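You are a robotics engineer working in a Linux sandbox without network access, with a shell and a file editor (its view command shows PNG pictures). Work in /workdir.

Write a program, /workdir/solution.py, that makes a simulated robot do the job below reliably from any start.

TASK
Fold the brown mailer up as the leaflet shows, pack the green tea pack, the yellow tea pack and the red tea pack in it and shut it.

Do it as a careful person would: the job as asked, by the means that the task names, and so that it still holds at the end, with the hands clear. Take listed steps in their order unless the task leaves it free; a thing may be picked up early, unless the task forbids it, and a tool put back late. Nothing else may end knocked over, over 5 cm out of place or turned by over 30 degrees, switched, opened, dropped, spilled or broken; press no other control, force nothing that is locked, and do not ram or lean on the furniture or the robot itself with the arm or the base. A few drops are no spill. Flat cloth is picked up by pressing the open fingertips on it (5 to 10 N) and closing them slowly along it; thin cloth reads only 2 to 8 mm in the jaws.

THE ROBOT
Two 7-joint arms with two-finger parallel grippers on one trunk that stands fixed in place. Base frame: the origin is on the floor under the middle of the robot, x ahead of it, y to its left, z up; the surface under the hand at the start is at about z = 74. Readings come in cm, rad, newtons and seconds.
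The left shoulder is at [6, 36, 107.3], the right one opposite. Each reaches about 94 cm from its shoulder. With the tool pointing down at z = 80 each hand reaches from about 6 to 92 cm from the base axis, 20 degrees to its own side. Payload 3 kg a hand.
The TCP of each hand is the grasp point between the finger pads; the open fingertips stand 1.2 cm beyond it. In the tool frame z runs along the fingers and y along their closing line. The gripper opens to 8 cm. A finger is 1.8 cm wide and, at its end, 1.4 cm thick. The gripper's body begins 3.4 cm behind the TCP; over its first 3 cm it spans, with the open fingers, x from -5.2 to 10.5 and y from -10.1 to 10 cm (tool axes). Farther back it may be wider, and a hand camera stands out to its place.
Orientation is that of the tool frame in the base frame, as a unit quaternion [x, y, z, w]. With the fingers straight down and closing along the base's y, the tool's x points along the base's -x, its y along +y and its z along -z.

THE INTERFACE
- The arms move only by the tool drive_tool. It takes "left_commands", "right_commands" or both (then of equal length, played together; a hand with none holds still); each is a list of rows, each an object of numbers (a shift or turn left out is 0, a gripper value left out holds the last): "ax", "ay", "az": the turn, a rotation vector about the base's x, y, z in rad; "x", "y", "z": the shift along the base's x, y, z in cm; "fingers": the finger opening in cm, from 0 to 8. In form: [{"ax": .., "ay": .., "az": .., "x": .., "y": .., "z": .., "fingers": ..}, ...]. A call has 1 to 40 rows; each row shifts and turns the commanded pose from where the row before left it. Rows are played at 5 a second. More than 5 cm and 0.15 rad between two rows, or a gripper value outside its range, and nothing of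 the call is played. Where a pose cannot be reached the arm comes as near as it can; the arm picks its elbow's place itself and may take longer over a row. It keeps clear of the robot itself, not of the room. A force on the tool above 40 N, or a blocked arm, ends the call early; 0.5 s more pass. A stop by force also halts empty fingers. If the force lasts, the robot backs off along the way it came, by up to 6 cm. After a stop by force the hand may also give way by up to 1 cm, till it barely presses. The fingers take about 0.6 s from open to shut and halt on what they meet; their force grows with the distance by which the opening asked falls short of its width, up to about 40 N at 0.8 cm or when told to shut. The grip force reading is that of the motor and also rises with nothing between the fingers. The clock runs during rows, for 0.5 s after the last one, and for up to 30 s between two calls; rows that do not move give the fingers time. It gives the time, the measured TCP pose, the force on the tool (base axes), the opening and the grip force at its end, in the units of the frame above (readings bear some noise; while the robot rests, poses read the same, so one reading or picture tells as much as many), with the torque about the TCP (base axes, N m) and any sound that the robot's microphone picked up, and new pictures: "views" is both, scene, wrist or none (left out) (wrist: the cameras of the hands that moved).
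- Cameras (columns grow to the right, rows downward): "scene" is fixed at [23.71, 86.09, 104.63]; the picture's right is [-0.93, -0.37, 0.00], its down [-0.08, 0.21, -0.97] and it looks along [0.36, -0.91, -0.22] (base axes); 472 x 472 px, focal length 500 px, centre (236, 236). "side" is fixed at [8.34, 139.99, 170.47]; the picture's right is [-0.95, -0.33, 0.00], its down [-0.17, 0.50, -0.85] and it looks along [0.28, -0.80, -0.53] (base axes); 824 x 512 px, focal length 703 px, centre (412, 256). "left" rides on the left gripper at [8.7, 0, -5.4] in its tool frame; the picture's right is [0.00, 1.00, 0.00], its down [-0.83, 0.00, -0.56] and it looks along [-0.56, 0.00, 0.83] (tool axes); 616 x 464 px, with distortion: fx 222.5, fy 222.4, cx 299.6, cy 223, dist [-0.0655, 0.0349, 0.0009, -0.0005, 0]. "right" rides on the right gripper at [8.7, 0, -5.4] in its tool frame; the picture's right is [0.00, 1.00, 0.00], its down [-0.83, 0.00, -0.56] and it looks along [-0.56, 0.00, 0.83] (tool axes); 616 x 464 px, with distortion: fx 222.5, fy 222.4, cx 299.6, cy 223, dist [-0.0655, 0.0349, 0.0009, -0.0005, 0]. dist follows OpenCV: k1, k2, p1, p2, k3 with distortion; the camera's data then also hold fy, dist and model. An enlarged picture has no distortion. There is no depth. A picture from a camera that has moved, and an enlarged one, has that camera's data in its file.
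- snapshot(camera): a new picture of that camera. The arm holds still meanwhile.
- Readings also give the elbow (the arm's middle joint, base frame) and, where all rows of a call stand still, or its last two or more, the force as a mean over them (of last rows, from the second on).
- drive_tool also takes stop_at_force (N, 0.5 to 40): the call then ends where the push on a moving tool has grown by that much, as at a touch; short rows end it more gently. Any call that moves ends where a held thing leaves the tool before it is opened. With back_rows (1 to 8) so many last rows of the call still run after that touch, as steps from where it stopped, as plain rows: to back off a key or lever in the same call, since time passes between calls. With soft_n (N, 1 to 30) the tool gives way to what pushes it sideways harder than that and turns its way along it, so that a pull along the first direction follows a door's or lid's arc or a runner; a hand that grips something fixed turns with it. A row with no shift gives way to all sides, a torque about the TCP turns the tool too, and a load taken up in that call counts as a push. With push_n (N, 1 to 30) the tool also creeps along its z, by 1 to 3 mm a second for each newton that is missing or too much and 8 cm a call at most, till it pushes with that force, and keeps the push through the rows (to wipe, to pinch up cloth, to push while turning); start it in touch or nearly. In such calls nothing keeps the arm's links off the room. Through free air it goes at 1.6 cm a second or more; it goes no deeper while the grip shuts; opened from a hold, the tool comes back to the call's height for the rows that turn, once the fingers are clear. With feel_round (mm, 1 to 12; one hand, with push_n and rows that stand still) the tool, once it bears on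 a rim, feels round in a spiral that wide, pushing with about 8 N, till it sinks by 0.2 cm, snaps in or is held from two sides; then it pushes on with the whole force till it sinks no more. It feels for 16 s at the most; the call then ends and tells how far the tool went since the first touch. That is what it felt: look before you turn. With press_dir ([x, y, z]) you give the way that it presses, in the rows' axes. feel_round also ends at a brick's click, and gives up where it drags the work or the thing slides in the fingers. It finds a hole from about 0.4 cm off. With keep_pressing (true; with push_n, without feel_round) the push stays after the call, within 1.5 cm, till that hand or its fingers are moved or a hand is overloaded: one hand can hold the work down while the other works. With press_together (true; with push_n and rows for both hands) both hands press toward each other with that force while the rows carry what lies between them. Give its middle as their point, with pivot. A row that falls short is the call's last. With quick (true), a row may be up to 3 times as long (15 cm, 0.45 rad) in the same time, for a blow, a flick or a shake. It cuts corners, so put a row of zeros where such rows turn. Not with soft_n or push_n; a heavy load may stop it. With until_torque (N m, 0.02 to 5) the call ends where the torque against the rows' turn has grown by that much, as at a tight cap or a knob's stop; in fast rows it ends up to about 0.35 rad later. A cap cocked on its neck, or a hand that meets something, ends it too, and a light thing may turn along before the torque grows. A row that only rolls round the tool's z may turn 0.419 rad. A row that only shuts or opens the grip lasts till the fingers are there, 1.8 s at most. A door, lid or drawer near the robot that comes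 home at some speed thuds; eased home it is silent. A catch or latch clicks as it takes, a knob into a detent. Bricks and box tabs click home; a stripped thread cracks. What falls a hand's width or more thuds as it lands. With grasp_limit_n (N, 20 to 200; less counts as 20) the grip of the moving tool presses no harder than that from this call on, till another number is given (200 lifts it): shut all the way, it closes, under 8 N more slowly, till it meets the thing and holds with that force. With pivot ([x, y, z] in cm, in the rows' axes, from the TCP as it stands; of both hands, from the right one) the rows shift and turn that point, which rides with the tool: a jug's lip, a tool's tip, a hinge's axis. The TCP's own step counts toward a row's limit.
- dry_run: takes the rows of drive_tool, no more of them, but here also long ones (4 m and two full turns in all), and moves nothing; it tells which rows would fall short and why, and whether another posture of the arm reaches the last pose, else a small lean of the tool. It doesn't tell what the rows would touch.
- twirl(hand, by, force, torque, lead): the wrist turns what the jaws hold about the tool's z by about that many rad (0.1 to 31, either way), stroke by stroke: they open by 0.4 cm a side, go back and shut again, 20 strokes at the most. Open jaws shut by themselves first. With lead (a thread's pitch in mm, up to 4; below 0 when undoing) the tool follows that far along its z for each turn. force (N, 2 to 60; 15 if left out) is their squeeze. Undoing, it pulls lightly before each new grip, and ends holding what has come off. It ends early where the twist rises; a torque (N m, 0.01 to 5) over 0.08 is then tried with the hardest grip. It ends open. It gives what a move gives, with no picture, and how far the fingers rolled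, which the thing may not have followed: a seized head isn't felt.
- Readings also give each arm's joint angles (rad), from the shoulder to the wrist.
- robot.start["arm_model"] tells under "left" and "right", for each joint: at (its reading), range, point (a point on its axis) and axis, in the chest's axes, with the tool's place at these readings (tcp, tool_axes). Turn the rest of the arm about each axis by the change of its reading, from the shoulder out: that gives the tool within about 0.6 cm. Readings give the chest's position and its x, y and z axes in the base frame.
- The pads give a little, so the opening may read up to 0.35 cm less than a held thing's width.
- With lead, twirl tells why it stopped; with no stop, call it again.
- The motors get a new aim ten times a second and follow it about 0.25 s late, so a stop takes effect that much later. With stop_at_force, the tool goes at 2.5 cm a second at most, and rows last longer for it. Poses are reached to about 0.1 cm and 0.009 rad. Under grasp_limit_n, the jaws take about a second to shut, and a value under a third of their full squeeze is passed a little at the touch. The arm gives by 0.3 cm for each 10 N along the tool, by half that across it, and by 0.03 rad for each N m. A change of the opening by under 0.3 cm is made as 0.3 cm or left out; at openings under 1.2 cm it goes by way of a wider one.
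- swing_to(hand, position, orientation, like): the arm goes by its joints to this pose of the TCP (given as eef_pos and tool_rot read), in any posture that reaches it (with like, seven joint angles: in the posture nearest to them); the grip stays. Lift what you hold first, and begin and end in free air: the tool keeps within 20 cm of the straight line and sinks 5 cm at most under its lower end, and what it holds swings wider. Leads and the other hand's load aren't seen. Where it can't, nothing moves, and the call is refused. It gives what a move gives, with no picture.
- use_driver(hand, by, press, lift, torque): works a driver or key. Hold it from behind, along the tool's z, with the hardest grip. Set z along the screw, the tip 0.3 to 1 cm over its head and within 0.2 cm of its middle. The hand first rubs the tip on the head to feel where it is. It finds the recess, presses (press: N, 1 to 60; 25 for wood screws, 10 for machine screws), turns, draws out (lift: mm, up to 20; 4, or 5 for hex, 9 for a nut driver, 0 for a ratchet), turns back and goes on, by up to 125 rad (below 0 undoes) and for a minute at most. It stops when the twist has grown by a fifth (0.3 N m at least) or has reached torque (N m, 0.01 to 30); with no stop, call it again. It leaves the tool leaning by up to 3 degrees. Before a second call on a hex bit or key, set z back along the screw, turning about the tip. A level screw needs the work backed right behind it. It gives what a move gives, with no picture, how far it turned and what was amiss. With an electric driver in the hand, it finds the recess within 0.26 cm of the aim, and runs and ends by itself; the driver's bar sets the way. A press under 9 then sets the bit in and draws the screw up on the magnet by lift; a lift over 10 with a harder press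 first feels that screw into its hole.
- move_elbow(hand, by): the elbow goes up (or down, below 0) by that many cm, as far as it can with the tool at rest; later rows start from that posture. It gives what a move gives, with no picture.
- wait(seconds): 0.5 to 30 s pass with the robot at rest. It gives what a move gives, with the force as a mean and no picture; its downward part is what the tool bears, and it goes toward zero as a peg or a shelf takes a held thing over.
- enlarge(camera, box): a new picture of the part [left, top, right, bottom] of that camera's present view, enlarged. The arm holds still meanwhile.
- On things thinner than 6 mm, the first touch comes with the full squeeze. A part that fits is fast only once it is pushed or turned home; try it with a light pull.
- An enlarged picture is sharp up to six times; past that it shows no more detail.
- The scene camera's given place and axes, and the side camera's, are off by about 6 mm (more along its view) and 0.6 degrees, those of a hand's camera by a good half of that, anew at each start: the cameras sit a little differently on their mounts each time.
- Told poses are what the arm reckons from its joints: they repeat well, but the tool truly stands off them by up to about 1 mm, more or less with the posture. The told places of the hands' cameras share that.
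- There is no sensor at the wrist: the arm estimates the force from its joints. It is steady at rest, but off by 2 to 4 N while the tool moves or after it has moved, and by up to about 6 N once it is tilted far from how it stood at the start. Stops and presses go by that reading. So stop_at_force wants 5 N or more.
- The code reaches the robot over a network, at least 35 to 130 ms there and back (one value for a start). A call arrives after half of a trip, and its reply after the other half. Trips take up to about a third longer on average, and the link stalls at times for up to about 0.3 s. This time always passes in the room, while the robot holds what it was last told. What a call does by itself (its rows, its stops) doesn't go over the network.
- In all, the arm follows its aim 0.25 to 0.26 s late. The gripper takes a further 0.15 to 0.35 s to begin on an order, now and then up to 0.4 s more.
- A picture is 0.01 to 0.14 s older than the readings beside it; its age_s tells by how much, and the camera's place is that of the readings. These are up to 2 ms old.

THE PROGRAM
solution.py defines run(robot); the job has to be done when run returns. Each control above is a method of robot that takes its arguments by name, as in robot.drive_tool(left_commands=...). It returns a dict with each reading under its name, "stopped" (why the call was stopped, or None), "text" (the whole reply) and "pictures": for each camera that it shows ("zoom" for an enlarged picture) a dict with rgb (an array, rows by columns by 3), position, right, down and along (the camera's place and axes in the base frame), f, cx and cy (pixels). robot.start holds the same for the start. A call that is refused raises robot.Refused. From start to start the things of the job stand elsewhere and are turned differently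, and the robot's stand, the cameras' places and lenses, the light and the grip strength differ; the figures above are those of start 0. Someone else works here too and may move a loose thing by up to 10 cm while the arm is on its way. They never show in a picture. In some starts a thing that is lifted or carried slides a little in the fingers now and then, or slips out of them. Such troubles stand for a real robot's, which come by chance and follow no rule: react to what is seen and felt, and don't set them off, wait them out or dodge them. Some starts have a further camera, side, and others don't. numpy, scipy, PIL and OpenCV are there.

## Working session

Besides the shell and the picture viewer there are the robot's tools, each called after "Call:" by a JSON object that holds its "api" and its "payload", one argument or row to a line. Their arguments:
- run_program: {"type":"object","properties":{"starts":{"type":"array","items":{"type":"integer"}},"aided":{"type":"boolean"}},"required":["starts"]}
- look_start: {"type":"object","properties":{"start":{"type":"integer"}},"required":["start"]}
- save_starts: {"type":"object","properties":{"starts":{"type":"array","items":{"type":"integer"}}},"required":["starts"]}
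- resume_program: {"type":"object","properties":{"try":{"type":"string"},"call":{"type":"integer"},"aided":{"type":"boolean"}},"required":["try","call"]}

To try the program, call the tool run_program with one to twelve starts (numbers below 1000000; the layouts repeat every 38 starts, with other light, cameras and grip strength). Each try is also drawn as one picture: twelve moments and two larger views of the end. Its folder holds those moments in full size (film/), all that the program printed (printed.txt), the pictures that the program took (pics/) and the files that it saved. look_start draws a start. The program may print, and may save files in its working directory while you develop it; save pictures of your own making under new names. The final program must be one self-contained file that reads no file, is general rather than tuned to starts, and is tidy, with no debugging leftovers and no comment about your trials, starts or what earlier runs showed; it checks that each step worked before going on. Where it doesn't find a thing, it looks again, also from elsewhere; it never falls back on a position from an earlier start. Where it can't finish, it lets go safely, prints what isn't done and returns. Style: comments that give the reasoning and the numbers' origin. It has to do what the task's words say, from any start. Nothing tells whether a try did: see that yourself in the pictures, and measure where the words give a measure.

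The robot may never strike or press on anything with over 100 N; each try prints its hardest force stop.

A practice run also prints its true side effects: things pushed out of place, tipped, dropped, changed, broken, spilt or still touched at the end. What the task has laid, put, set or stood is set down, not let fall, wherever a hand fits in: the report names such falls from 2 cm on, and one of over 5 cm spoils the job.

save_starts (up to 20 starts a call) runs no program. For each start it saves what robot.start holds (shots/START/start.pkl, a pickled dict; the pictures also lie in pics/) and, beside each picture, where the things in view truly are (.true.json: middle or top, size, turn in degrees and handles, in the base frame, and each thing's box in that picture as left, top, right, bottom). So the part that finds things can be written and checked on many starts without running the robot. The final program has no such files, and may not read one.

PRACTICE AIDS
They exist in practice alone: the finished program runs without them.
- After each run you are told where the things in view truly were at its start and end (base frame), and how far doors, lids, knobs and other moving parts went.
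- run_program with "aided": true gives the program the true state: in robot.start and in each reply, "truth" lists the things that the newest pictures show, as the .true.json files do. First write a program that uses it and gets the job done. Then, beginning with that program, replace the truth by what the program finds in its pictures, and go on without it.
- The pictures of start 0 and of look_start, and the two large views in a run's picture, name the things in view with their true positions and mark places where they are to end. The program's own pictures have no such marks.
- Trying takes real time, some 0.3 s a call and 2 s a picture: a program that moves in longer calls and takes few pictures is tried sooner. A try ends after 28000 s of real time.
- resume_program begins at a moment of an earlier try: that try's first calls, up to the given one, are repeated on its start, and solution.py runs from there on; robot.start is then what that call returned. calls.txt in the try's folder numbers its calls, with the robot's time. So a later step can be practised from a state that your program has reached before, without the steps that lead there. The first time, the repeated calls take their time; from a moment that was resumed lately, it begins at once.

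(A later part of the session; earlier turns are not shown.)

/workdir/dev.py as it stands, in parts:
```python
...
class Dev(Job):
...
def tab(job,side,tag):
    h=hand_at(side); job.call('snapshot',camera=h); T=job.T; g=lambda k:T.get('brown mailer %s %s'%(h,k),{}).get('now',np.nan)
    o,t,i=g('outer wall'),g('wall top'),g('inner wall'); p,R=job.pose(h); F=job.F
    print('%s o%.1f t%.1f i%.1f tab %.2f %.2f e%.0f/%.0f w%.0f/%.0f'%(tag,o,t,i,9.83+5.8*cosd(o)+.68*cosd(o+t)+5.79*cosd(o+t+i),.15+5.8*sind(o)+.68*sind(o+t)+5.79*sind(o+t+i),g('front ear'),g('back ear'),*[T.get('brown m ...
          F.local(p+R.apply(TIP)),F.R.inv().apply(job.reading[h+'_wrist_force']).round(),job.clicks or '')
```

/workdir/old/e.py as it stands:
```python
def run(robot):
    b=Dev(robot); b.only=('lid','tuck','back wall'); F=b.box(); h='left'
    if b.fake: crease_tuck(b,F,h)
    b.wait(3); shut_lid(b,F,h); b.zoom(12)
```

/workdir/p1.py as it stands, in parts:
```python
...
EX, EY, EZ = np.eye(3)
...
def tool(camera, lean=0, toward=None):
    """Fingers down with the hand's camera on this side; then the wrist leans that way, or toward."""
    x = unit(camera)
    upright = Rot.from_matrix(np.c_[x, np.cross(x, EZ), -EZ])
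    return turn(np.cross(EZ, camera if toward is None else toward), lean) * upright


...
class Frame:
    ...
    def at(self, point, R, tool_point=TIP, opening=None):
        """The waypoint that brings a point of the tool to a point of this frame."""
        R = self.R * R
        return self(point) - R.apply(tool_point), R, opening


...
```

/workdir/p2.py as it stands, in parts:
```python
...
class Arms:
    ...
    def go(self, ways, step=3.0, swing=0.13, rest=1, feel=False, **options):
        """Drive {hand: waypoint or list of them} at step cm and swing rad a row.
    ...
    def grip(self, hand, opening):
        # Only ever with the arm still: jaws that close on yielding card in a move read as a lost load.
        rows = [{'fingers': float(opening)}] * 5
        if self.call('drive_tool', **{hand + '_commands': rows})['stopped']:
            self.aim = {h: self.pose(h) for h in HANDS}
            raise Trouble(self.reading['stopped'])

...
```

```bash
cd /workdir; cat p5.py; cat dev.py; cat e.py
```

```text
# ---------------------------------------------------------------- packs

def pack_grip(job, hand, F, sizes):
    """Jaws across a pack's narrow side, the fingertips 1.45 cm down it."""
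    p = F((0, 0, sizes['z'] - 1.45 + TIP[2]))
    R = max((F.R * tool(s * EY) for s in (-1, 1)),
            key=lambda R: min(40, job.wrist_room(hand, [(p, R)])) - abs(job.winding(hand, p, R)[1]) / 10)
    # Outside the upright reach the wrist leans toward it.
    lean = np.interp(job.reach(hand, p), (NEAREST - 8, NEAREST, REACH - 1, REACH + 10), (-16, 0, 0, 28))
    return p, turn(np.cross(p - job.shoulder[hand], EZ), lean) * R, sizes['x'] + 1.5


def take_pack(job, colour):
    """Pick a pack up from the table; gives the hand and where that took hold."""
    F, sizes = job.packs[colour]
    hand = min(HANDS, key=lambda h: job.reach(h, F.p))
    for _ in range(4):
        # Look from close above, and again if the pack was not quite where the hand was going.
        above = raised(pack_grip(job, hand, F, sizes), 6)
        job.fly({hand: raised(above, 6)})
        job.go({hand: above})
        before, F = F, job.find_pack(colour, [job.view(hand)], sizes)
        if np.linalg.norm(F.p - before.p) < 1 and abs(wrap(2 * (F.yaw - before.yaw))) < 20:
            break
    grip = pack_grip(job, hand, F, sizes)
    job.go({hand: raised(grip, 2.5)})
    job.go({hand: grip}, step=1, stop_at_force=15)
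    job.grip(hand, 0)
    if abs(job.opening(hand) - sizes['x']) > 0.5:
        raise Trouble(f'the {hand} hand has not got the {colour} pack')
    job.load = (hand, [grip[:2]])
    return hand, grip[:2]


def carry(job, way, step=3.0):
    """Move the pack in hand, keeping its trail for a way back."""
    hand, trail = job.load
    trail += [w[:2] for w in way]
    job.go({hand: way}, step=step)
    if job.opening(hand) < 2:
        raise Trouble('the pack has slipped out of the fingers')


def lower(job, hand, waypoint):
    """Let the pack down till it stands; it may have slid in the fingers. Gives how high up that was."""
    job.go({hand: raised(waypoint, 1.5)}, step=1)
    job.go({hand: raised(waypoint, -0.3)}, step=0.15, feel=True, stop_at_force=7)
    return job.pose(hand)[0][2] - waypoint[0][2]


def release(job, hand):
    job.grip(hand, job.opening(hand) + 0.65)
    job.load = None
    job.go({hand: raised(job.aim[hand], 2.7)}, step=1)


def in_the_way(job, p):
    """Whether a pack there would be met by the blank as it slides and turns, or by the fingers later."""
    G = work_frame(job)
    X, Y, _ = G.local(p)
    swept = min(to_segment(p, a, b) for a, b in ((job.F(BLANK_MIDDLE), turning_place(job)),
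                                                 (turning_place(job), G(BLANK_MIDDLE))))
    return swept < BLANK_RADIUS + 6 or (abs(X) < 36.5 and -8 < Y < 7) or (abs(X) < 18 and Y < 0) \
        or not NEAREST < min(job.reach(h, p) for h in HANDS) < REACH - 1


def set_aside(job, colour):
    """Put a pack on the nearest free place that is out of the way and within easy reach."""
    near, _, right, left = job.table
    here = job.packs[colour][0].p
    others = [F.p for c, (F, _) in job.packs.items() if c != colour]
    places = sorted(ground(np.arange(near + 8, 80), np.arange(right + 7, left - 6)).reshape(-1, 3),
                    key=lambda p: np.linalg.norm(p - here))
    there = next((p for p in places if p[1] * here[1] > 0 and all(np.linalg.norm(p - o) > 10.5 for o in others)
                  and not any(in_the_way(job, p + 1.5 * d) for d in (EX, -EX, EY, -EY))), None)
    if there is None:
        raise Trouble(f'there is no room to put the {colour} pack aside')
    hand, grip = take_pack(job, colour)
    down = (grip[0] + there - here, grip[1])
    # As low as it can go, so that a pack that slips does not tumble.
    height = 4.5 if any(to_segment(o, here, there) < 10 for o in others) else 1.5
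    carry(job, [raised(grip, height), raised(down, height)])
    lower(job, hand, down)
    release(job, hand)


def in_box(F, X, z, Y=0):
    return F.at((X, Y, z), tool(-EY))


def put_in(job, colour):
    """Pack from the left to the right.

    The fingers and the side wall leave room for packs only up to 4.2 cm from the middle, so the
    first two are shifted left to make way for the third.
    """
    order = len(job.packed)
    hand, grip = take_pack(job, colour)
    F, side = job.F, 1 if hand == 'right' else -1
    tips = grip[0][2] - TABLE - TIP[2] + 2 * HALF      # the fingertips' height with the pack on the floor
    carry(job, [raised(grip, 4.5)])
    # Low over the table and in front of the lid's wing, then up beside the wall and over it.
    carry(job, job.flight(hand, in_box(F, 27 * side, tips + 4.2, 2.5)))
    job.confirm([other(hand)])
    X = (-4.1, 1.8, 4.15)[order]
    carry(job, [in_box(F, 17 * side, tips + 4.2), in_box(F, 15 * side, tips + 7.4), in_box(F, X, tips + 7.4)])
    high = lower(job, hand, in_box(F, X, tips))
    if high > 1.3:
        raise Trouble(f'something in the mailer is in the way of the {colour} pack')
    if order == 1:
        job.go({hand: [in_box(F, X, tips + high + 0.3), in_box(F, 0, tips + high + 0.3)]}, step=0.4)
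        job.go({hand: in_box(F, 0, tips + high)}, step=0.2)
    release(job, hand)
    if order == 1:
        job.grip(hand, 0)
        job.go({hand: [in_box(F, 3.9, 4.5), in_box(F, 3.9, 1.9)]}, step=1.5)
        job.go({hand: in_box(F, 1.8, 1.9)}, step=0.25)
        job.go({hand: in_box(F, 2.5, 1.9)})


def is_packed(job, colour):
    """Whether the pack's colour is seen inside the mailer's walls."""
    room = [(ORIGIN, vec(*product((-9, 9), (-5.8, 5.8), (0.3, 4.5))))]
    seen = [(v.mask(colour) * v.render(job.F, room)).sum() for v in job.views]
    return sum(seen) > max(30, 0.8 * sum(v.mask(colour).sum() for v in job.views))


# ---------------------------------------------------------------- the flat blank

EARS = ((1, -1), (1, 1), (-1, 1), (-1, -1))


def work_frame(job):
    """Where both arms reach all of the mailer: its front toward the robot, turned 15 degrees so that
    the wrists pass each other, the box well on the table and the flat lid short of the leaflet."""
    near, far, _, _ = job.table
    return Frame.flat(min(max(51, near + 6.5), far - 30), 0, -105)


def turning_place(job):
    """Where the blank's middle is while it turns: little of it over the table's edge, none at the leaflet."""
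    near, far, _, _ = job.table
    return vec(min(max(55, near + 14), far - BLANK_RADIUS - 1), -1, TABLE)


class Flap:
    """Waypoints for the back of a finger at the free edge of a flap that lies flat."""

    def __init__(self, F, crease, side, length, camera=-1, opening=0):
        self.F, self.crease, self.out = F, vec(*crease, 0), side * EX
        self.length, self.camera, self.opening = length, camera * EY, opening

    def at(self, r, z, lean=-2):
        """The fingertip's outer edge r from the crease and z over the table, the wrist leaning outward."""
        edge = (self.opening / 2 + FINGER) * np.sign(tool(self.camera).apply(EY) @ -self.out)
        return self.F.at(self.crease + r * self.out + z * EZ, tool(self.camera, lean, self.out),
                         TIP + edge * EY, self.opening)

    def under(self, angle, r, lean, crease=(0, HALF)):
        """That edge against the underside of the flap as it stands at this angle."""
        return self.at(crease[0] + r * cosd(angle) + HALF * sind(angle),
                       crease[1] + r * sind(angle) - HALF * cosd(angle), lean)

    def ready(self):
        return self.at(self.length + 0.7, 1)

    def raise_edge(self, job, hand, height):
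        """No finger gets under flat card, but one that presses on its cut edge takes it up by friction."""
        job.go({hand: self.at(self.length + 0.7, -0.1)}, step=0.12, rest=2)
        self.crease[2] += job.pose(hand)[0][2] - self.at(0, 0)[0][2] - 0.03    # the table as this arm feels it
        job.go({hand: [self.at(self.length + 0.7, 0.1), self.at(self.length + 0.6, 0)]})
        job.go({hand: self.at(self.length - 0.25, 0)}, step=0.12)
        # 0.25 cm inside the edge's arc presses with about 4 N; a little more as the crease begins to resist.
        job.go({hand: [self.at(np.sqrt(self.length ** 2 - z * z) - 0.25 - 0.08 * min(z, 3), z)
                       for z in steps(0, height, 0.4)[1:]]})


def room_for(job, hand, way):
    """The least margin, in cm or the like, to the arm's reach, its wrist's stops and the leaflet."""
    far = job.table[1]
    # The leaflet leans back, so only the fingers count in full.
    outermost = max(max(w[0][0] + 6, w[0][0] + 11 * w[1].apply(EX)[0] - 2, w[0][0] + 10 * abs(w[1].apply(EY)[0]))
                    for w in way)
    return min(min(REACH + 2 - job.reach(hand, w[0]) for w in way), job.wrist_room(hand, way) / 4 - 1,
               min(job.reach(hand, w[0]) - 30 for w in way), far + 2 - outermost)


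def plan_ear(job, ears):
    """The ear to fold, with the hand for it and the other's hold on the blank, that leaves most room."""
    plans = []
    for (sx, sy), hand, camera, X, hold_camera in product(ears, HANDS, (-1, 1), (11.6, 16), (-1, 1)):
        flap = Flap(job.F, (sx * EAR_X, sy * 8.3), sx, EAR_LENGTH, camera)
        way = [flap.ready(), flap.under(158, 4.3, 10)]
        hold = job.F.at((-sx * X, 0, 0.02), tool(hold_camera * EY), TIP, 8)
        # Seen from above, each hand has to keep about 14 cm off the line of the other arm.
        apart = min(min(to_segment(w[0], job.shoulder[other(hand)], hold[0]),
                        to_segment(hold[0], job.shoulder[hand], w[0])) for w in way)
        crossed = (hold[0] - way[1][0])[1] * (1 if hand == 'left' else -1) > 6
        room = min(room_for(job, hand, way), room_for(job, other(hand), [hold]), apart - 14, 4) - 10 * crossed
        plans.append((room - 0.1 * (camera + hold_camera) - 0.02 * X, (sx, sy), hand, flap, hold))
    return max(plans, key=lambda plan: plan[0])[1:]


def fold_ear(job, ears):
    """Bend one of these ears over to 158 degrees, from which it springs back to stand upright."""
    ear, hand, flap, hold = plan_ear(job, ears)
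    holder = other(hand)
    job.approach({holder: raised(hold, 0.9), hand: flap.ready()})
    job.go({holder: hold}, step=0.1, rest=2)    # 0.3 cm into the card: some 10 N
    flap.raise_edge(job, hand, 2.5)
    job.go({hand: [flap.under(a, np.interp(a, (32, 90), (5, 4.3)), np.interp(a, (32, 90), (-2, 10)))
                   for a in steps(32, 158, 6)]})
    job.wait(4)
    job.go({hand: [flap.under(a, 4.3, 10) for a in steps(158, 78, 10)] + [flap.at(2.5, 8, 10)]})
    job.angles['ear', *ear] = 90


def ear_grip(F, ear, lean=0, wall=0, back=0, opening=None, camera=-1):
    """Jaws on a standing ear whose wall is at this angle; the wrist leans toward the wall's free edge."""
    sx, sy = ear
    return wall_frame(F, sy, wall).at((sx * EAR_X, sy * (WALL_Y + 2.6), HALF + 4.1),
                                      tool(camera * EY, lean, sy * EY), (0, 0, 0.3 + back), opening)


def take_ear(job, hand, F, ear, lean=0, camera=-1):
    job.go({hand: ear_grip(F, ear, lean, camera=camera)}, step=1.5)
    job.pinch(hand, 'ear')


def leave_ear(job, hand, F, ear, lean=0, wall=0, camera=-1):
    job.grip(hand, 4)
    job.go({hand: ear_grip(F, ear, lean, wall, back=4, camera=camera)}, step=1.5)


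def slide_blank(job, ears):
    """Pull the blank by a standing ear to the turning place, turn it and bring it to the work place.

    If no wrist can go all the way, it goes as far as one can.
    """
    F, G = job.F, work_frame(job)
    rest = wrap(G.yaw - F.yaw)
    plans = []
    for by in [rest] + [rest - np.sign(rest) * 360] * int(abs(rest) > 120):
        stops = [(*F(BLANK_MIDDLE)[:2], F.yaw / 3), (*G(BLANK_MIDDLE)[:2], (F.yaw + by) / 3)]
        if abs(by) > 20:
            stops[1:1] = [(*turning_place(job)[:2], stop[2]) for stop in stops]
        frames = [F] + [Frame(vec(x, y, TABLE) - turn(EZ, 3 * a).apply(BLANK_MIDDLE), turn(EZ, 3 * a))
                        for x, y, a in path(*stops, size=1.5)]
        for ear, hand, camera in product(ears, HANDS, (-1, 1)):
            way = [ear_grip(frame, ear, camera=camera) for frame in frames]
            n = next(n for n in range(len(way), -1, -2) if n < 2 or room_for(job, hand, way[:n]) > 0)
            if n > 1:
                left = abs(wrap(frames[n - 1].yaw - G.yaw)) + 3 * np.linalg.norm(frames[n - 1].p - G.p)
                plans.append((min(room_for(job, hand, way[:n]), 6) - left - abs(by) / 100,
                              ear, hand, camera, way[:n], frames[n - 1]))
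    if not plans:
        raise Trouble('no hand can slide the blank')
    _, ear, hand, camera, way, end = max(plans, key=lambda plan: plan[0])
    idle = home(other(hand))[0]
    job.go({other(hand): (idle + 22 * np.sign(idle[1]) * EY, None)}, step=4.8)     # the way may cross the middle
    job.approach({hand: ear_grip(F, ear, back=3.5, opening=5, camera=camera)})
    take_ear(job, hand, F, ear, camera=camera)
    job.go({hand: way}, rest=2)
    job.F = end
    leave_ear(job, hand, end, ear, camera=camera)


def lay_out(job):
    """The next step toward the blank lying at the work place with its four ears standing; False if none is left."""
    job.look()
    standing = [ear for ear in EARS if job.measure(('ear', *ear), range(0, 125, 5)) > 65]
    job.locate(job.views)
    for colour in PACKS:
        job.find_pack(colour, job.views)
    G = work_frame(job)
    placed = np.linalg.norm(job.F.p - G.p) < 2 and abs(wrap(job.F.yaw - G.yaw)) < 3
    blocking = [c for c in PACKS if in_the_way(job, job.packs[c][0].p)]
    if blocking:
        set_aside(job, max(blocking, key=lambda c: abs(job.packs[c][0].p[1])))
    elif standing and not placed:
        slide_blank(job, standing)
    elif len(standing) < 4:
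        fold_ear(job, [ear for ear in EARS if ear not in standing])
    else:
        return False
    return True


import pickle
np.set_printoptions(precision=2,suppress=True,legacy='1.25')
def note(*a):
    with open('notes.txt','a') as f: print(*a,file=f)
def short(name): return ''.join(w[0] for w in name.split()[2:]).upper()
class Dev(Job):
    def __init__(s,robot):
        s.n=0; s.T={}; s.stage=0
        if STATE: robot.start.update({k:v for k,v in MODEL.items() if k not in robot.start})
        super().__init__(robot); s.upd(robot.start)
        if STATE:
            s.n=N0; s.stage,F,s.angles,s.table,cams,s.packed=STATE; s.F=Frame.flat(*F)
            for c,(m,t) in zip(s.cameras.values(),cams): c.mount=vec(*m); c.table_tone=vec(*t)
    def dump(s):
        if s.F and s.table:
            with open('states.txt','a') as f: print(s.n,(s.stage,(*map(float,s.F.p[:2]),float(s.F.yaw)),{k:float(v) for k,v in s.angles.items()},tuple(map(float,s.table)),[(c.mount.tolist(),c.table_tone.tolist()) for c in s.cameras.values()],s.packed),file=f)
    def upd(s,r):
        tr=r.get('truth')
        if isinstance(tr,dict): tr=tr.get('things',tr)
        for t in tr or []:
            o=s.T.get(t['name']); s.T[t['name']]=dict(t,n=s.n)
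            if o and ('pack' in t['name'] or t['name']=='brown mailer') and np.linalg.norm(np.subtract(o['centre'],t['centre']))>1: note(s.n,'moved',t['name'],o['centre'],t['centre'],t['yaw'],t.get('tilt'))
    def call(s,name,**k):
        s.n+=1; r=super().call(name,**k); s.upd(r); s.dump()
        with open('log.txt','a') as f: f.write('#### %d %s\n%s\n'%(s.n,name,r['text']))
        for l in r['text'].split('\n'):
            if l.startswith(('heard','stopped')) or 'out of reach' in l: note(s.n,'~',l[:150])
        return r
    def hinges(s): return ' '.join('%s=%.0f'%(short(n),t['now']) for n,t in sorted(s.T.items()) if 'now' in t and t['n']>=s.n-1 and abs(t['now'])>1.5)
    def ang(s,tag,hands=HANDS):
        for h in hands: s.call('snapshot',camera=h)
        note(s.n,tag,s.hinges(),s.off(),*[vec(*s.reading[h+'_wrist_force']).round() for h in HANDS])
    def off(s):
        m=s.T.get('brown mailer'); return 'off %s %.1f'%(s.F.local(vec(*m['centre']))[:2],wrap(m['yaw']-s.F.yaw)) if m else ''
    def locate(s,views,loose=(),cameras=()):
        try: super().locate(views,loose,cameras)
        finally:
            if s.F: note(s.n,'locate q%.2f'%s.share,s.F.p[:2],'%.1f'%s.F.yaw,s.off(),*['%s=%.0f'%(k,s.angles.get(k,0)) for k in loose],s.hinges(),*[c.mount*[1,1,1,57,57,57] for c in cameras])
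    def measure(s,crease,choices):
        a=super().measure(crease,choices)
        if a: note(s.n,'measure',crease,a)
        return a
    def confirm(s,hands):
        try: super().confirm(hands)
        finally: note(s.n,'confirm %.2f'%s.share)
    def find_pack(s,c,views,lying=None):
        F=super().find_pack(c,views,lying); t=s.T.get(c+' tea pack')
        note(s.n,'pack',c,F.p[:2],'q%.2f'%s.share,s.packs[c][1]['z'],*(('off',F.local(vec(*t['centre']))[:2],'%.0f'%(wrap(2*(t['yaw']-F.yaw))/2)) if t else ())); return F
def traced(f):
    def g(job,*a,**k):
        note(job.n,'>>',f.__name__,*a); return f(job,*a,**k)
    return g
for name in 'set_aside put_in fold_ear slide_blank raise_walls roll_side lock_side fold_wing start_tuck crease_tuck shut_lid let_go'.split(): globals()[name]=traced(globals()[name])
UPTO=9
def run(robot):
    job=Dev(robot)
    for i,(what,step,times) in enumerate(STAGES[:UPTO]):
        if i<job.stage: continue
        job.stage=i; job.dump(); note(job.n,'== stage',i,job.table)
        try: persist(job,step,times)
        except Trouble as e: print('STOP',job.n,what,e); return
    print('done',job.n)
def tab(job,side,tag):
    h=hand_at(side); job.call('snapshot',camera=h); T=job.T; g=lambda k:T.get('brown mailer %s %s'%(h,k),{}).get('now',np.nan)
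    o,t,i=g('outer wall'),g('wall top'),g('inner wall'); p,R=job.pose(h); F=job.F
    print('%s o%.1f t%.1f i%.1f tab %.2f %.2f e%.0f/%.0f w%.0f/%.0f'%(tag,o,t,i,9.83+5.8*cosd(o)+.68*cosd(o+t)+5.79*cosd(o+t+i),.15+5.8*sind(o)+.68*sind(o+t)+5.79*sind(o+t+i),g('front ear'),g('back ear'),*[T.get('brown mailer %s wall'%k,{}).get('now',np.nan) for k in('front','back')]),
          F.local(p+R.apply(TIP)),F.R.inv().apply(job.reading[h+'_wrist_force']).round(),job.clicks or '')
def run(robot):
    job=Dev(robot); side=1; hand='right'; F=job.F
    def pad(X,z): return F.at((side*(X+1.5),-0.5,z),tool(-EY))
    tab(job,1,'start'); job.grip(hand,3); tab(job,1,'gap3')
    job.go({hand: pad(7.8,1.8)},step=.3); tab(job,1,'in')
    for X in (9.2,9.6,10.0,10.4):
        job.go({hand: pad(X,2.25)},step=.15,rest=2); tab(job,1,'out%.1f'%X)
    for z in (1.8,1.4,1.0,.7,.4):
        if not job.go({hand: pad(10.3,z)},step=.12,rest=2,feel=True): break
        tab(job,1,'z%.1f'%z)
    for X in (9.8,9.4,9,8.6):
        if not job.go({hand: pad(X,.65)},step=.1,rest=2,feel=True): break
        tab(job,1,'X%.1f'%X)
```

```bash
cd /workdir; grep -n "def lock" -A32 old/stages.py | head -90
```

```text
87:def lock_side(b,F,s):
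88-    h=hand(s)
89-    def pad(X,z): return F.at((s*(X+1.5),-0.5,z),tool(-EY),TIP)
90-    b.grip(h,3); b.go({h:pad(7.8,1.8)},v=0.3)
91-    b.go({h:pad(10.4,2.25)},v=0.15,rest=2); side(b,'out',h)
92-    b.go({h:pad(10.1,0.7)},v=0.12,rest=2); side(b,'low',h)
93-    b.go({h:pad(8.8,0.65)},v=0.07,rest=2); side(b,'drawn',h)
94-    b.go({h:pad(8.5,2.6)},v=0.3); b.grip(h,6); b.lift([h],14); b.ang('off')
95-def front_grip(F,sx,back=0,g=None): return F.at((sx*7.2,-HY,3.9),tool(sx*EX,10),(0,0,back),g)
96-def second_holder(b,F,s):
97-    h,hh=hand(s),hand(-s)
98-    goto(b,{h:front_grip(F,s,5,3)}); b.go({h:front_grip(F,s)},v=1.0); b.grip(h,0)
99-    b.grip(hh,3); b.lift([hh],14); b.ang('second holder')
100-def gate(F,h): return F((27 if h=='right' else -27,-2,13.2))
101-def take_pack(b,h,P,yaw):
102-    d=A(-sind(yaw),cosd(yaw),0); p=A(P[0],P[1],TABLE+1.55+1.2); out=(p-b.arm[h].pt[0])*[1,1,0]; far=np.linalg.norm(out); out/=far
103-    R=min((tool(d),tool(-d)),key=lambda R:abs(b.rewind(h,p,R)[1])); up=A(0,0,1)
104-    if far>77:
105-        L=turn(np.cross(out,EZ),np.clip((far-76)*2.5,0,20))*R; q=p-out*(far-72)
106-        goto(b,{h:(p+4*up,L,8)},z=8,via=False); b.go({h:(p,L)},v=1); b.grip(h,0); b.go({h:[(p+0.8*up,L),(q+0.8*up,L),(q+0.2*up,L)]},v=1.5); b.grip(h,8); p=q
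107-    goto(b,{h:(p+4*up,R,8)},z=7,via=False); b.go({h:(p,R)},v=1); b.grip(h,0); b.lift([h],8); print('pack',b.r[h+'_opening'])
108-def in_box(F,X,z,g=None): return F.at((X,-0.1,z),tool(-EY),TIP,g)
109-def put_pack(b,h,F,X,to=None):
110-    b.go({h:b.fly(h,gate(F,h),in_box(F,0,0)[1])}); b.go({h:in_box(F,X,9)}); b.go({h:in_box(F,X,2.1)},v=1)
111-    if to is not None: X=to; b.go({h:in_box(F,X,2.1)},v=0.4)
112-    b.go({h:in_box(F,X,1.85)},v=0.2); b.grip(h,4.5); b.go({h:in_box(F,X,4.5)},v=1)
113-def push_packs(b,h,F):
114-    b.grip(h,0); b.go({h:[in_box(F,3.9,4.5),in_box(F,3.9,1.9)]},v=1.5); b.go({h:in_box(F,1.7,1.9)},v=0.4); b.go({h:in_box(F,2.5,1.9)})
115-def pack_all(b,F):
116-    def P(c): t=b.T[c+' tea pack']; return t['centre'],t['yaw']
117-    def show(): G=b.box(); b.ang(); print(G.p,G.yaw,[(G.local(P(c)[0]).round(1),P(c)[1]) for c in('green','yellow','red')]); return G
118-    take_pack(b,'left',*P('green')); put_pack(b,'left',F,-4.1); b.lift(['left'],12); park(b,['left']); F=show()
119-    take_pack(b,'right',*P('yellow')); put_pack(b,'right',F,1.8,0); push_packs(b,'right',F); b.lift(['right'],12); b.go({'right':(gate(F,'right'),None)}); F=show()
```

```bash
cd /workdir; cat runs/066_start1/printed.txt | head -40; ls runs | tail -12; cat loc.py nv.py
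```

```text
start o86.3 t59.3 i84.5 tab 5.93 1.88 e89/90 w92/nan [ 9.49 -0.36  2.59] [-1.  1.  2.] 
gap3 o88.5 t57.8 i101.9 tab 7.27 0.95 e90/90 w92/nan [ 9.51 -0.4   2.56] [-1. -1.  0.] 
in o88.5 t62.9 i98.6 tab 7.40 0.83 e90/90 w92/88 [ 9.36 -0.44  1.85] [ 0. -1.  2.] 
out9.2 o90.1 t64.6 i113.7 tab 9.04 0.45 e90/90 w92/88 [10.75 -0.54  2.25] [-3. -1. -2.] 
out9.6 o90.2 t65.1 i114.7 tab 9.19 0.44 e90/90 w92/88 [10.96 -0.54  2.26] [-7. -1. -3.] 
out10.0 o90.2 t65.1 i114.7 tab 9.19 0.44 e90/90 w92/88 [11.18 -0.61  2.35] [-11.  -2.  -3.] 
out10.4 o90.2 t65.1 i114.7 tab 9.19 0.44 e90/90 w92/88 [11.4  -0.65  2.35] [-15.  -3.  -3.] 
z1.8 o90.2 t65.6 i114.2 tab 9.19 0.44 e90/90 w92/88 [11.37 -0.64  2.1 ] [-11.  -5.   4.] 
z1.4 o90.1 t66.8 i113.1 tab 9.19 0.43 e90/90 w92/88 [11.39 -0.56  1.8 ] [-12.  -3.   7.] 
z1.0 o90.0 t68.8 i111.2 tab 9.20 0.41 e90/90 w92/88 [11.34 -0.52  1.68] [-10.  -7.  16.] 
z0.7 o89.9 t69.9 i110.2 tab 9.20 0.39 e90/90 w92/88 [11.31 -0.52  1.63] [-10.  -6.  21.] 
z0.4 o89.9 t71.0 i109.1 tab 9.20 0.38 e90/90 w92/88 [11.27 -0.53  1.6 ] [-7. -8. 30.] 
X9.8 o89.9 t71.1 i108.9 tab 9.19 0.38 e90/90 w92/88 [11.17 -0.48  1.6 ] [-1. -7. 23.] 
X9.4 o89.9 t71.1 i108.9 tab 9.19 0.38 e90/90 w92/88 [10.94 -0.42  1.61] [ 5. -7. 24.] 
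X9.0 o90.5 t89.1 i91.3 tab 9.19 0.17 e90/90 w91/88 [10.67 -0.39  1.42] [ 9. -5. 19.] 2
X8.6 o90.5 t89.0 i91.3 tab 9.18 0.17 e90/90 w91/88 [10.41 -0.3   1.42] [13. -3. 18.] 2
058_start26
059_start26
060_start26
061_start26
062_start26
063_start26
064_start1
064_start26
065_start1
065_start26
065_start4
066_start1
"""loc.py RUN_START A B: hand poses and forces in the box frame (last state)"""
import sys,re,glob,numpy as np
from scipy.spatial.transform import Rotation as Rot
run='runs/'+sys.argv[1].replace('_','_start'); a,b=int(sys.argv[2]),int(sys.argv[3])
S=[l for l in open(run+'/states.txt') if int(l.split()[0])<=max(a,int(open(run+'/states.txt').readline().split()[0]))]; x,y,yaw=eval(S[-1].split(' ',1)[1])[1]; R=Rot.from_euler('z',-yaw,degrees=True)
for blk in open(run+'/log.txt').read().split('#### ')[1:]:
    n=int(blk.split()[0])
    if a<=n<=b and 'eef_pos' in blk:
        g=lambda k:np.array(eval(re.search(r'^'+k+r': (.*)$',blk,re.M)[1])); o=[]
        for h in('left','right'):
            T=Rot.from_quat(g(h+'_tool_rot')); o.append('%s tip %5.2f %5.2f %5.2f F %3.0f %3.0f %3.0f o%.2f'%(h[0].upper(),*R.apply(g(h+'_eef_pos')+T.apply([0,0,1.2])-[x,y,74]),*R.apply(g(h+'_wrist_force')),g(h+'_opening')))
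        print(n,*o,*[l[:40] for l in blk.split('\n') if l.startswith(('heard','stopped')) or 'out of reach' in l])
"""nv.py RUN [-a]: one line per step of each start of a run"""
import sys,glob,re
for d in sorted(glob.glob('runs/%s*'%sys.argv[1].replace('_','_start'))):
    print('##',d[5:]); out=[]; A=int(sys.argv[2]) if len(sys.argv)>2 and sys.argv[2][0]!='-' else 0
    for l in open(d+'/notes.txt'):
        l=re.sub(r'\s+',' ',l).replace('[ ','[').replace(' ]',']').replace(', ',',').strip(); n,k=l.split()[:2]
        if int(n)<A: continue
        if '-a' in sys.argv: out.append('\n'+l[:170]); continue
        if k=='>>': out.append('\n%s %s'%(n,l.split('>> ')[1][:22]))
        elif k=='==': out.append('\n'+l)
        elif k=='confirm': out.append('c'+l.split()[2][1:] if float(l.split()[2])<.96 else '')
        elif k=='locate':
            m=re.search(r'q(\S+) .*?(?:off (\[.*?\] \S+))? ?((?:lid=\S+ )?(?:[A-Z]+=\S+ ?)*)( \[.*)?$',l); t='q%s %s %s'%(m[1][1:],m[2] or '',m[3])
            if out and out[-1].startswith('q'): out.pop()
            out.append(t)
        elif k=='measure': out.append('' if 'ear' in l else l.split('measure ')[1].replace("'",''))
        elif k=='pack': out.append(l[len(n)+6:][:60] if float(re.search(r'q(\S+)',l)[1])<.7 or ' 3.0' not in l else '')
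        elif k=='moved': out.append('' if '-m' not in sys.argv else l[len(n):].replace(' tea pack',''))
        elif k=='~': out.append('' if 'as much as was asked' in l else '!%s %s'%(n,l[len(n)+3:].replace('the force on the tool passed its limit at','')[:60]))
        else: out.append(l[:200])
    t=''
    for o in out:
        if o.startswith('q') and t.split('\n')[-1].count(' q.'): t=t[:t.rindex(' q.')]+''.join(' '+w for w in t[t.rindex(' q.'):].split(' ') if w.startswith('!'))
        t+=(' '+o if o else '')
    print(t.replace(' \n','\n').strip())
```

```bash
cd /workdir; head -4 e.py > e_tab.py; cat e_tab.py > e.py; cat >> e.py <<'E'
def run(robot):
    job=Dev(robot); side=1; hand='right'; F=job.F
    def pad(X,z): return F.at((side*(X+1.5),-0.5,z),tool(-EY))
    job.grip(hand,3)
    job.go({hand: pad(7.8,1.8)},step=.3)
    job.go({hand: pad(9.9,2.25)},step=.15,rest=2); tab(job,1,'out')
    for X,z in ((9.9,1.3),(9.7,1.0),(9.2,1.0),(8.8,1.0),(8.8,.8),(8.8,.6),(8.8,.4),(8.8,.25),(8.5,.3),(9,.3)):
        if not job.go({hand: pad(X,z)},step=.1,rest=2,feel=True): break
        tab(job,1,'X%.1f z%.1f'%(X,z))
        if job.clicks>1: break
E
./mk res 065_start1 208 e.py
```

```text
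(no output)
```

Call:
{"api": "resume_program", "payload": {
  "try": "065_start1",
  "call": 208,
  "aided": true
}}

```text
start 1: the program ran to its end; ended at 406 s after 17 calls; force stops 1, the hardest at 40 N; side effects: parcel front is still touched; parcel right roll is still touched; picture: runs/067_start1/film.png
truly, at the start (base frame, cm): brown mailer middle [47.0, -4.7, 74.1], turned -88.0 degrees; green tea pack middle [62.0, 18.1, 75.5], turned -130.0 degrees; brown mailer inside top [47.4, -4.7, 74.3], turned -88.0 degrees; yellow tea pack middle [37.3, -37.8, 75.5], turned -11.0 degrees; red tea pack middle [64.0, -23.4, 75.5], turned 84.0 degrees; brown mailer right inner wall middle [47.7, -23.8, 74.1], turned to 0.0 degrees (shut 90.0, open 0.0); brown mailer left lid wing middle [64.1, 6.8, 74.1], turned to 0.0 degrees (shut 90.0, open 0.0); brown mailer right wall top middle [47.6, -20.7, 74.1], turned to 0.0 degrees (shut 90.0, open 0.0); brown mailer left back ear middle [55.2, 7.8, 74.1], turned to 0.0 degrees (shut 90.0, open 0.0); brown mailer right front ear middle [38.8, -17.1, 74.1], turned to -0.0 degrees (shut 90.0, open 0.0); brown mailer right outer wall middle [47.5, -17.4, 74.1], turned to -0.0 degrees (shut 90.0, open 0.0); brown mailer left wall top middle [46.4, 11.3, 74.1], turned to 0.0 degrees (shut 90.0, open 0.0); brown mailer left inner wall middle [46.2, 14.5, 74.1], turned to 0.0 degrees (shut 90.0, open 0.0); brown mailer lid middle [64.4, -4.0, 74.1], turned to -0.0 degrees (shut 90.0, open 0.0); brown mailer left outer wall middle [46.5, 8.1, 74.1], turned to -0.0 degrees (shut 90.0, open 0.0); brown mailer back wall middle [55.8, -4.3, 74.1], turned to -0.0 degrees (shut 90.0, open 0.0)
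truly, at the end (base frame, cm): brown mailer middle [48.4, -0.2, 74.2], turned -105.0 degrees; green tea pack middle [66.0, 28.0, 75.5], turned -130.0 degrees; yellow tea pack middle [43.2, -38.0, 75.5], turned -11.0 degrees; red tea pack middle [68.0, -32.1, 75.5], turned 84.0 degrees; brown mailer right outer wall middle [45.9, -9.8, 77.1], turned to 89.5 degrees (shut 90.0, open 0.0); brown mailer right inner wall middle [46.1, -9.1, 77.1], turned to 89.1 degrees (shut 90.0, open 0.0); brown mailer right front ear middle [42.9, -8.6, 76.9], turned to 89.5 degrees (shut 90.0, open 0.0); brown mailer left front ear middle [47.7, 9.7, 76.9], turned to 91.2 degrees (shut 90.0, open 0.0); brown mailer right wall top middle [46.0, -9.4, 80.0], turned to 90.2 degrees (shut 90.0, open 0.0); brown mailer right back ear middle [49.3, -10.3, 77.0], turned to 89.5 degrees (shut 90.0, open 0.0); brown mailer left outer wall middle [51.6, 12.1, 74.2], turned to 0.8 degrees (shut 90.0, open 0.0); brown mailer front wall middle [42.8, 1.3, 77.1], turned to 91.3 degrees (shut 90.0, open 0.0); brown mailer left back ear middle [54.1, 8.1, 77.0], turned to 90.9 degrees (shut 90.0, open 0.0); brown mailer left wall top middle [52.4, 15.2, 74.2], turned to -0.0 degrees (shut 90.0, open 0.0); brown mailer right lid wing middle [51.7, -12.3, 85.8], turned to 0.2 degrees (shut 90.0, open 0.0); brown mailer back wall middle [54.2, -1.7, 77.1], turned to 88.2 degrees (shut 90.0, open 0.0)
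truly, parts that move: brown mailer right inner wall turns from 90 (shut) to 0 (open) degrees: 0 at the start, 0 to 114.5 on the way, 89.1 at the end; brown mailer left lid wing turns from 90 (shut) to 0 (open) degrees: 0 at the start, 0 to 0 on the way, 0 at the end; brown mailer right wall top turns from 90 (shut) to 0 (open) degrees: 0 at the start, 0 to 90.2 on the way, 90.2 at the end; brown mailer left back ear turns from 90 (shut) to 0 (open) degrees: 0 at the start, 0 to 92.4 on the way, 90.9 at the end; brown mailer right front ear turns from 90 (shut) to 0 (open) degrees: -0 at the start, -0 to 89.7 on the way, 89.5 at the end; brown mailer right outer wall turns from 90 (shut) to 0 (open) degrees: -0 at the start, -0 to 90.2 on the way, 89.5 at the end; brown mailer left wall top turns from 90 (shut) to 0 (open) degrees: 0 at the start, 0 to 0 on the way, -0 at the end; brown mailer left inner wall turns from 90 (shut) to 0 (open) degrees: 0 at the start, 0 to 0 on the way, 0 at the end
out o90.2 t65.3 i114.5 tab 9.19 0.44 e90/90 w92/88 [11.16 -0.62  2.23] [-10.  -2.  -3.] 
X9.9 z1.3 o90.0 t68.3 i111.7 tab 9.20 0.41 e90/90 w92/88 [11.17 -0.64  1.7 ] [-6. -5. 12.] 
X9.7 z1.0 o90.0 t69.6 i110.4 tab 9.19 0.40 e90/90 w92/88 [11.07 -0.62  1.63] [-1. -7. 18.] 
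X9.2 z1.0 o89.9 t70.3 i109.5 tab 9.17 0.39 e90/90 w92/88 [10.83 -0.52  1.62] [ 6. -6. 19.] 
X8.8 z1.0 o89.9 t70.6 i108.5 tab 9.10 0.39 e90/90 w92/88 [10.58 -0.46  1.61] [11. -4. 18.] 
X8.8 z0.8 o89.8 t71.0 i108.0 tab 9.09 0.38 e90/90 w92/88 [10.56 -0.45  1.6 ] [10. -4. 21.] 
X8.8 z0.6 o89.8 t71.4 i107.5 tab 9.08 0.38 e90/90 w92/88 [10.54 -0.44  1.59] [12. -6. 26.]
```

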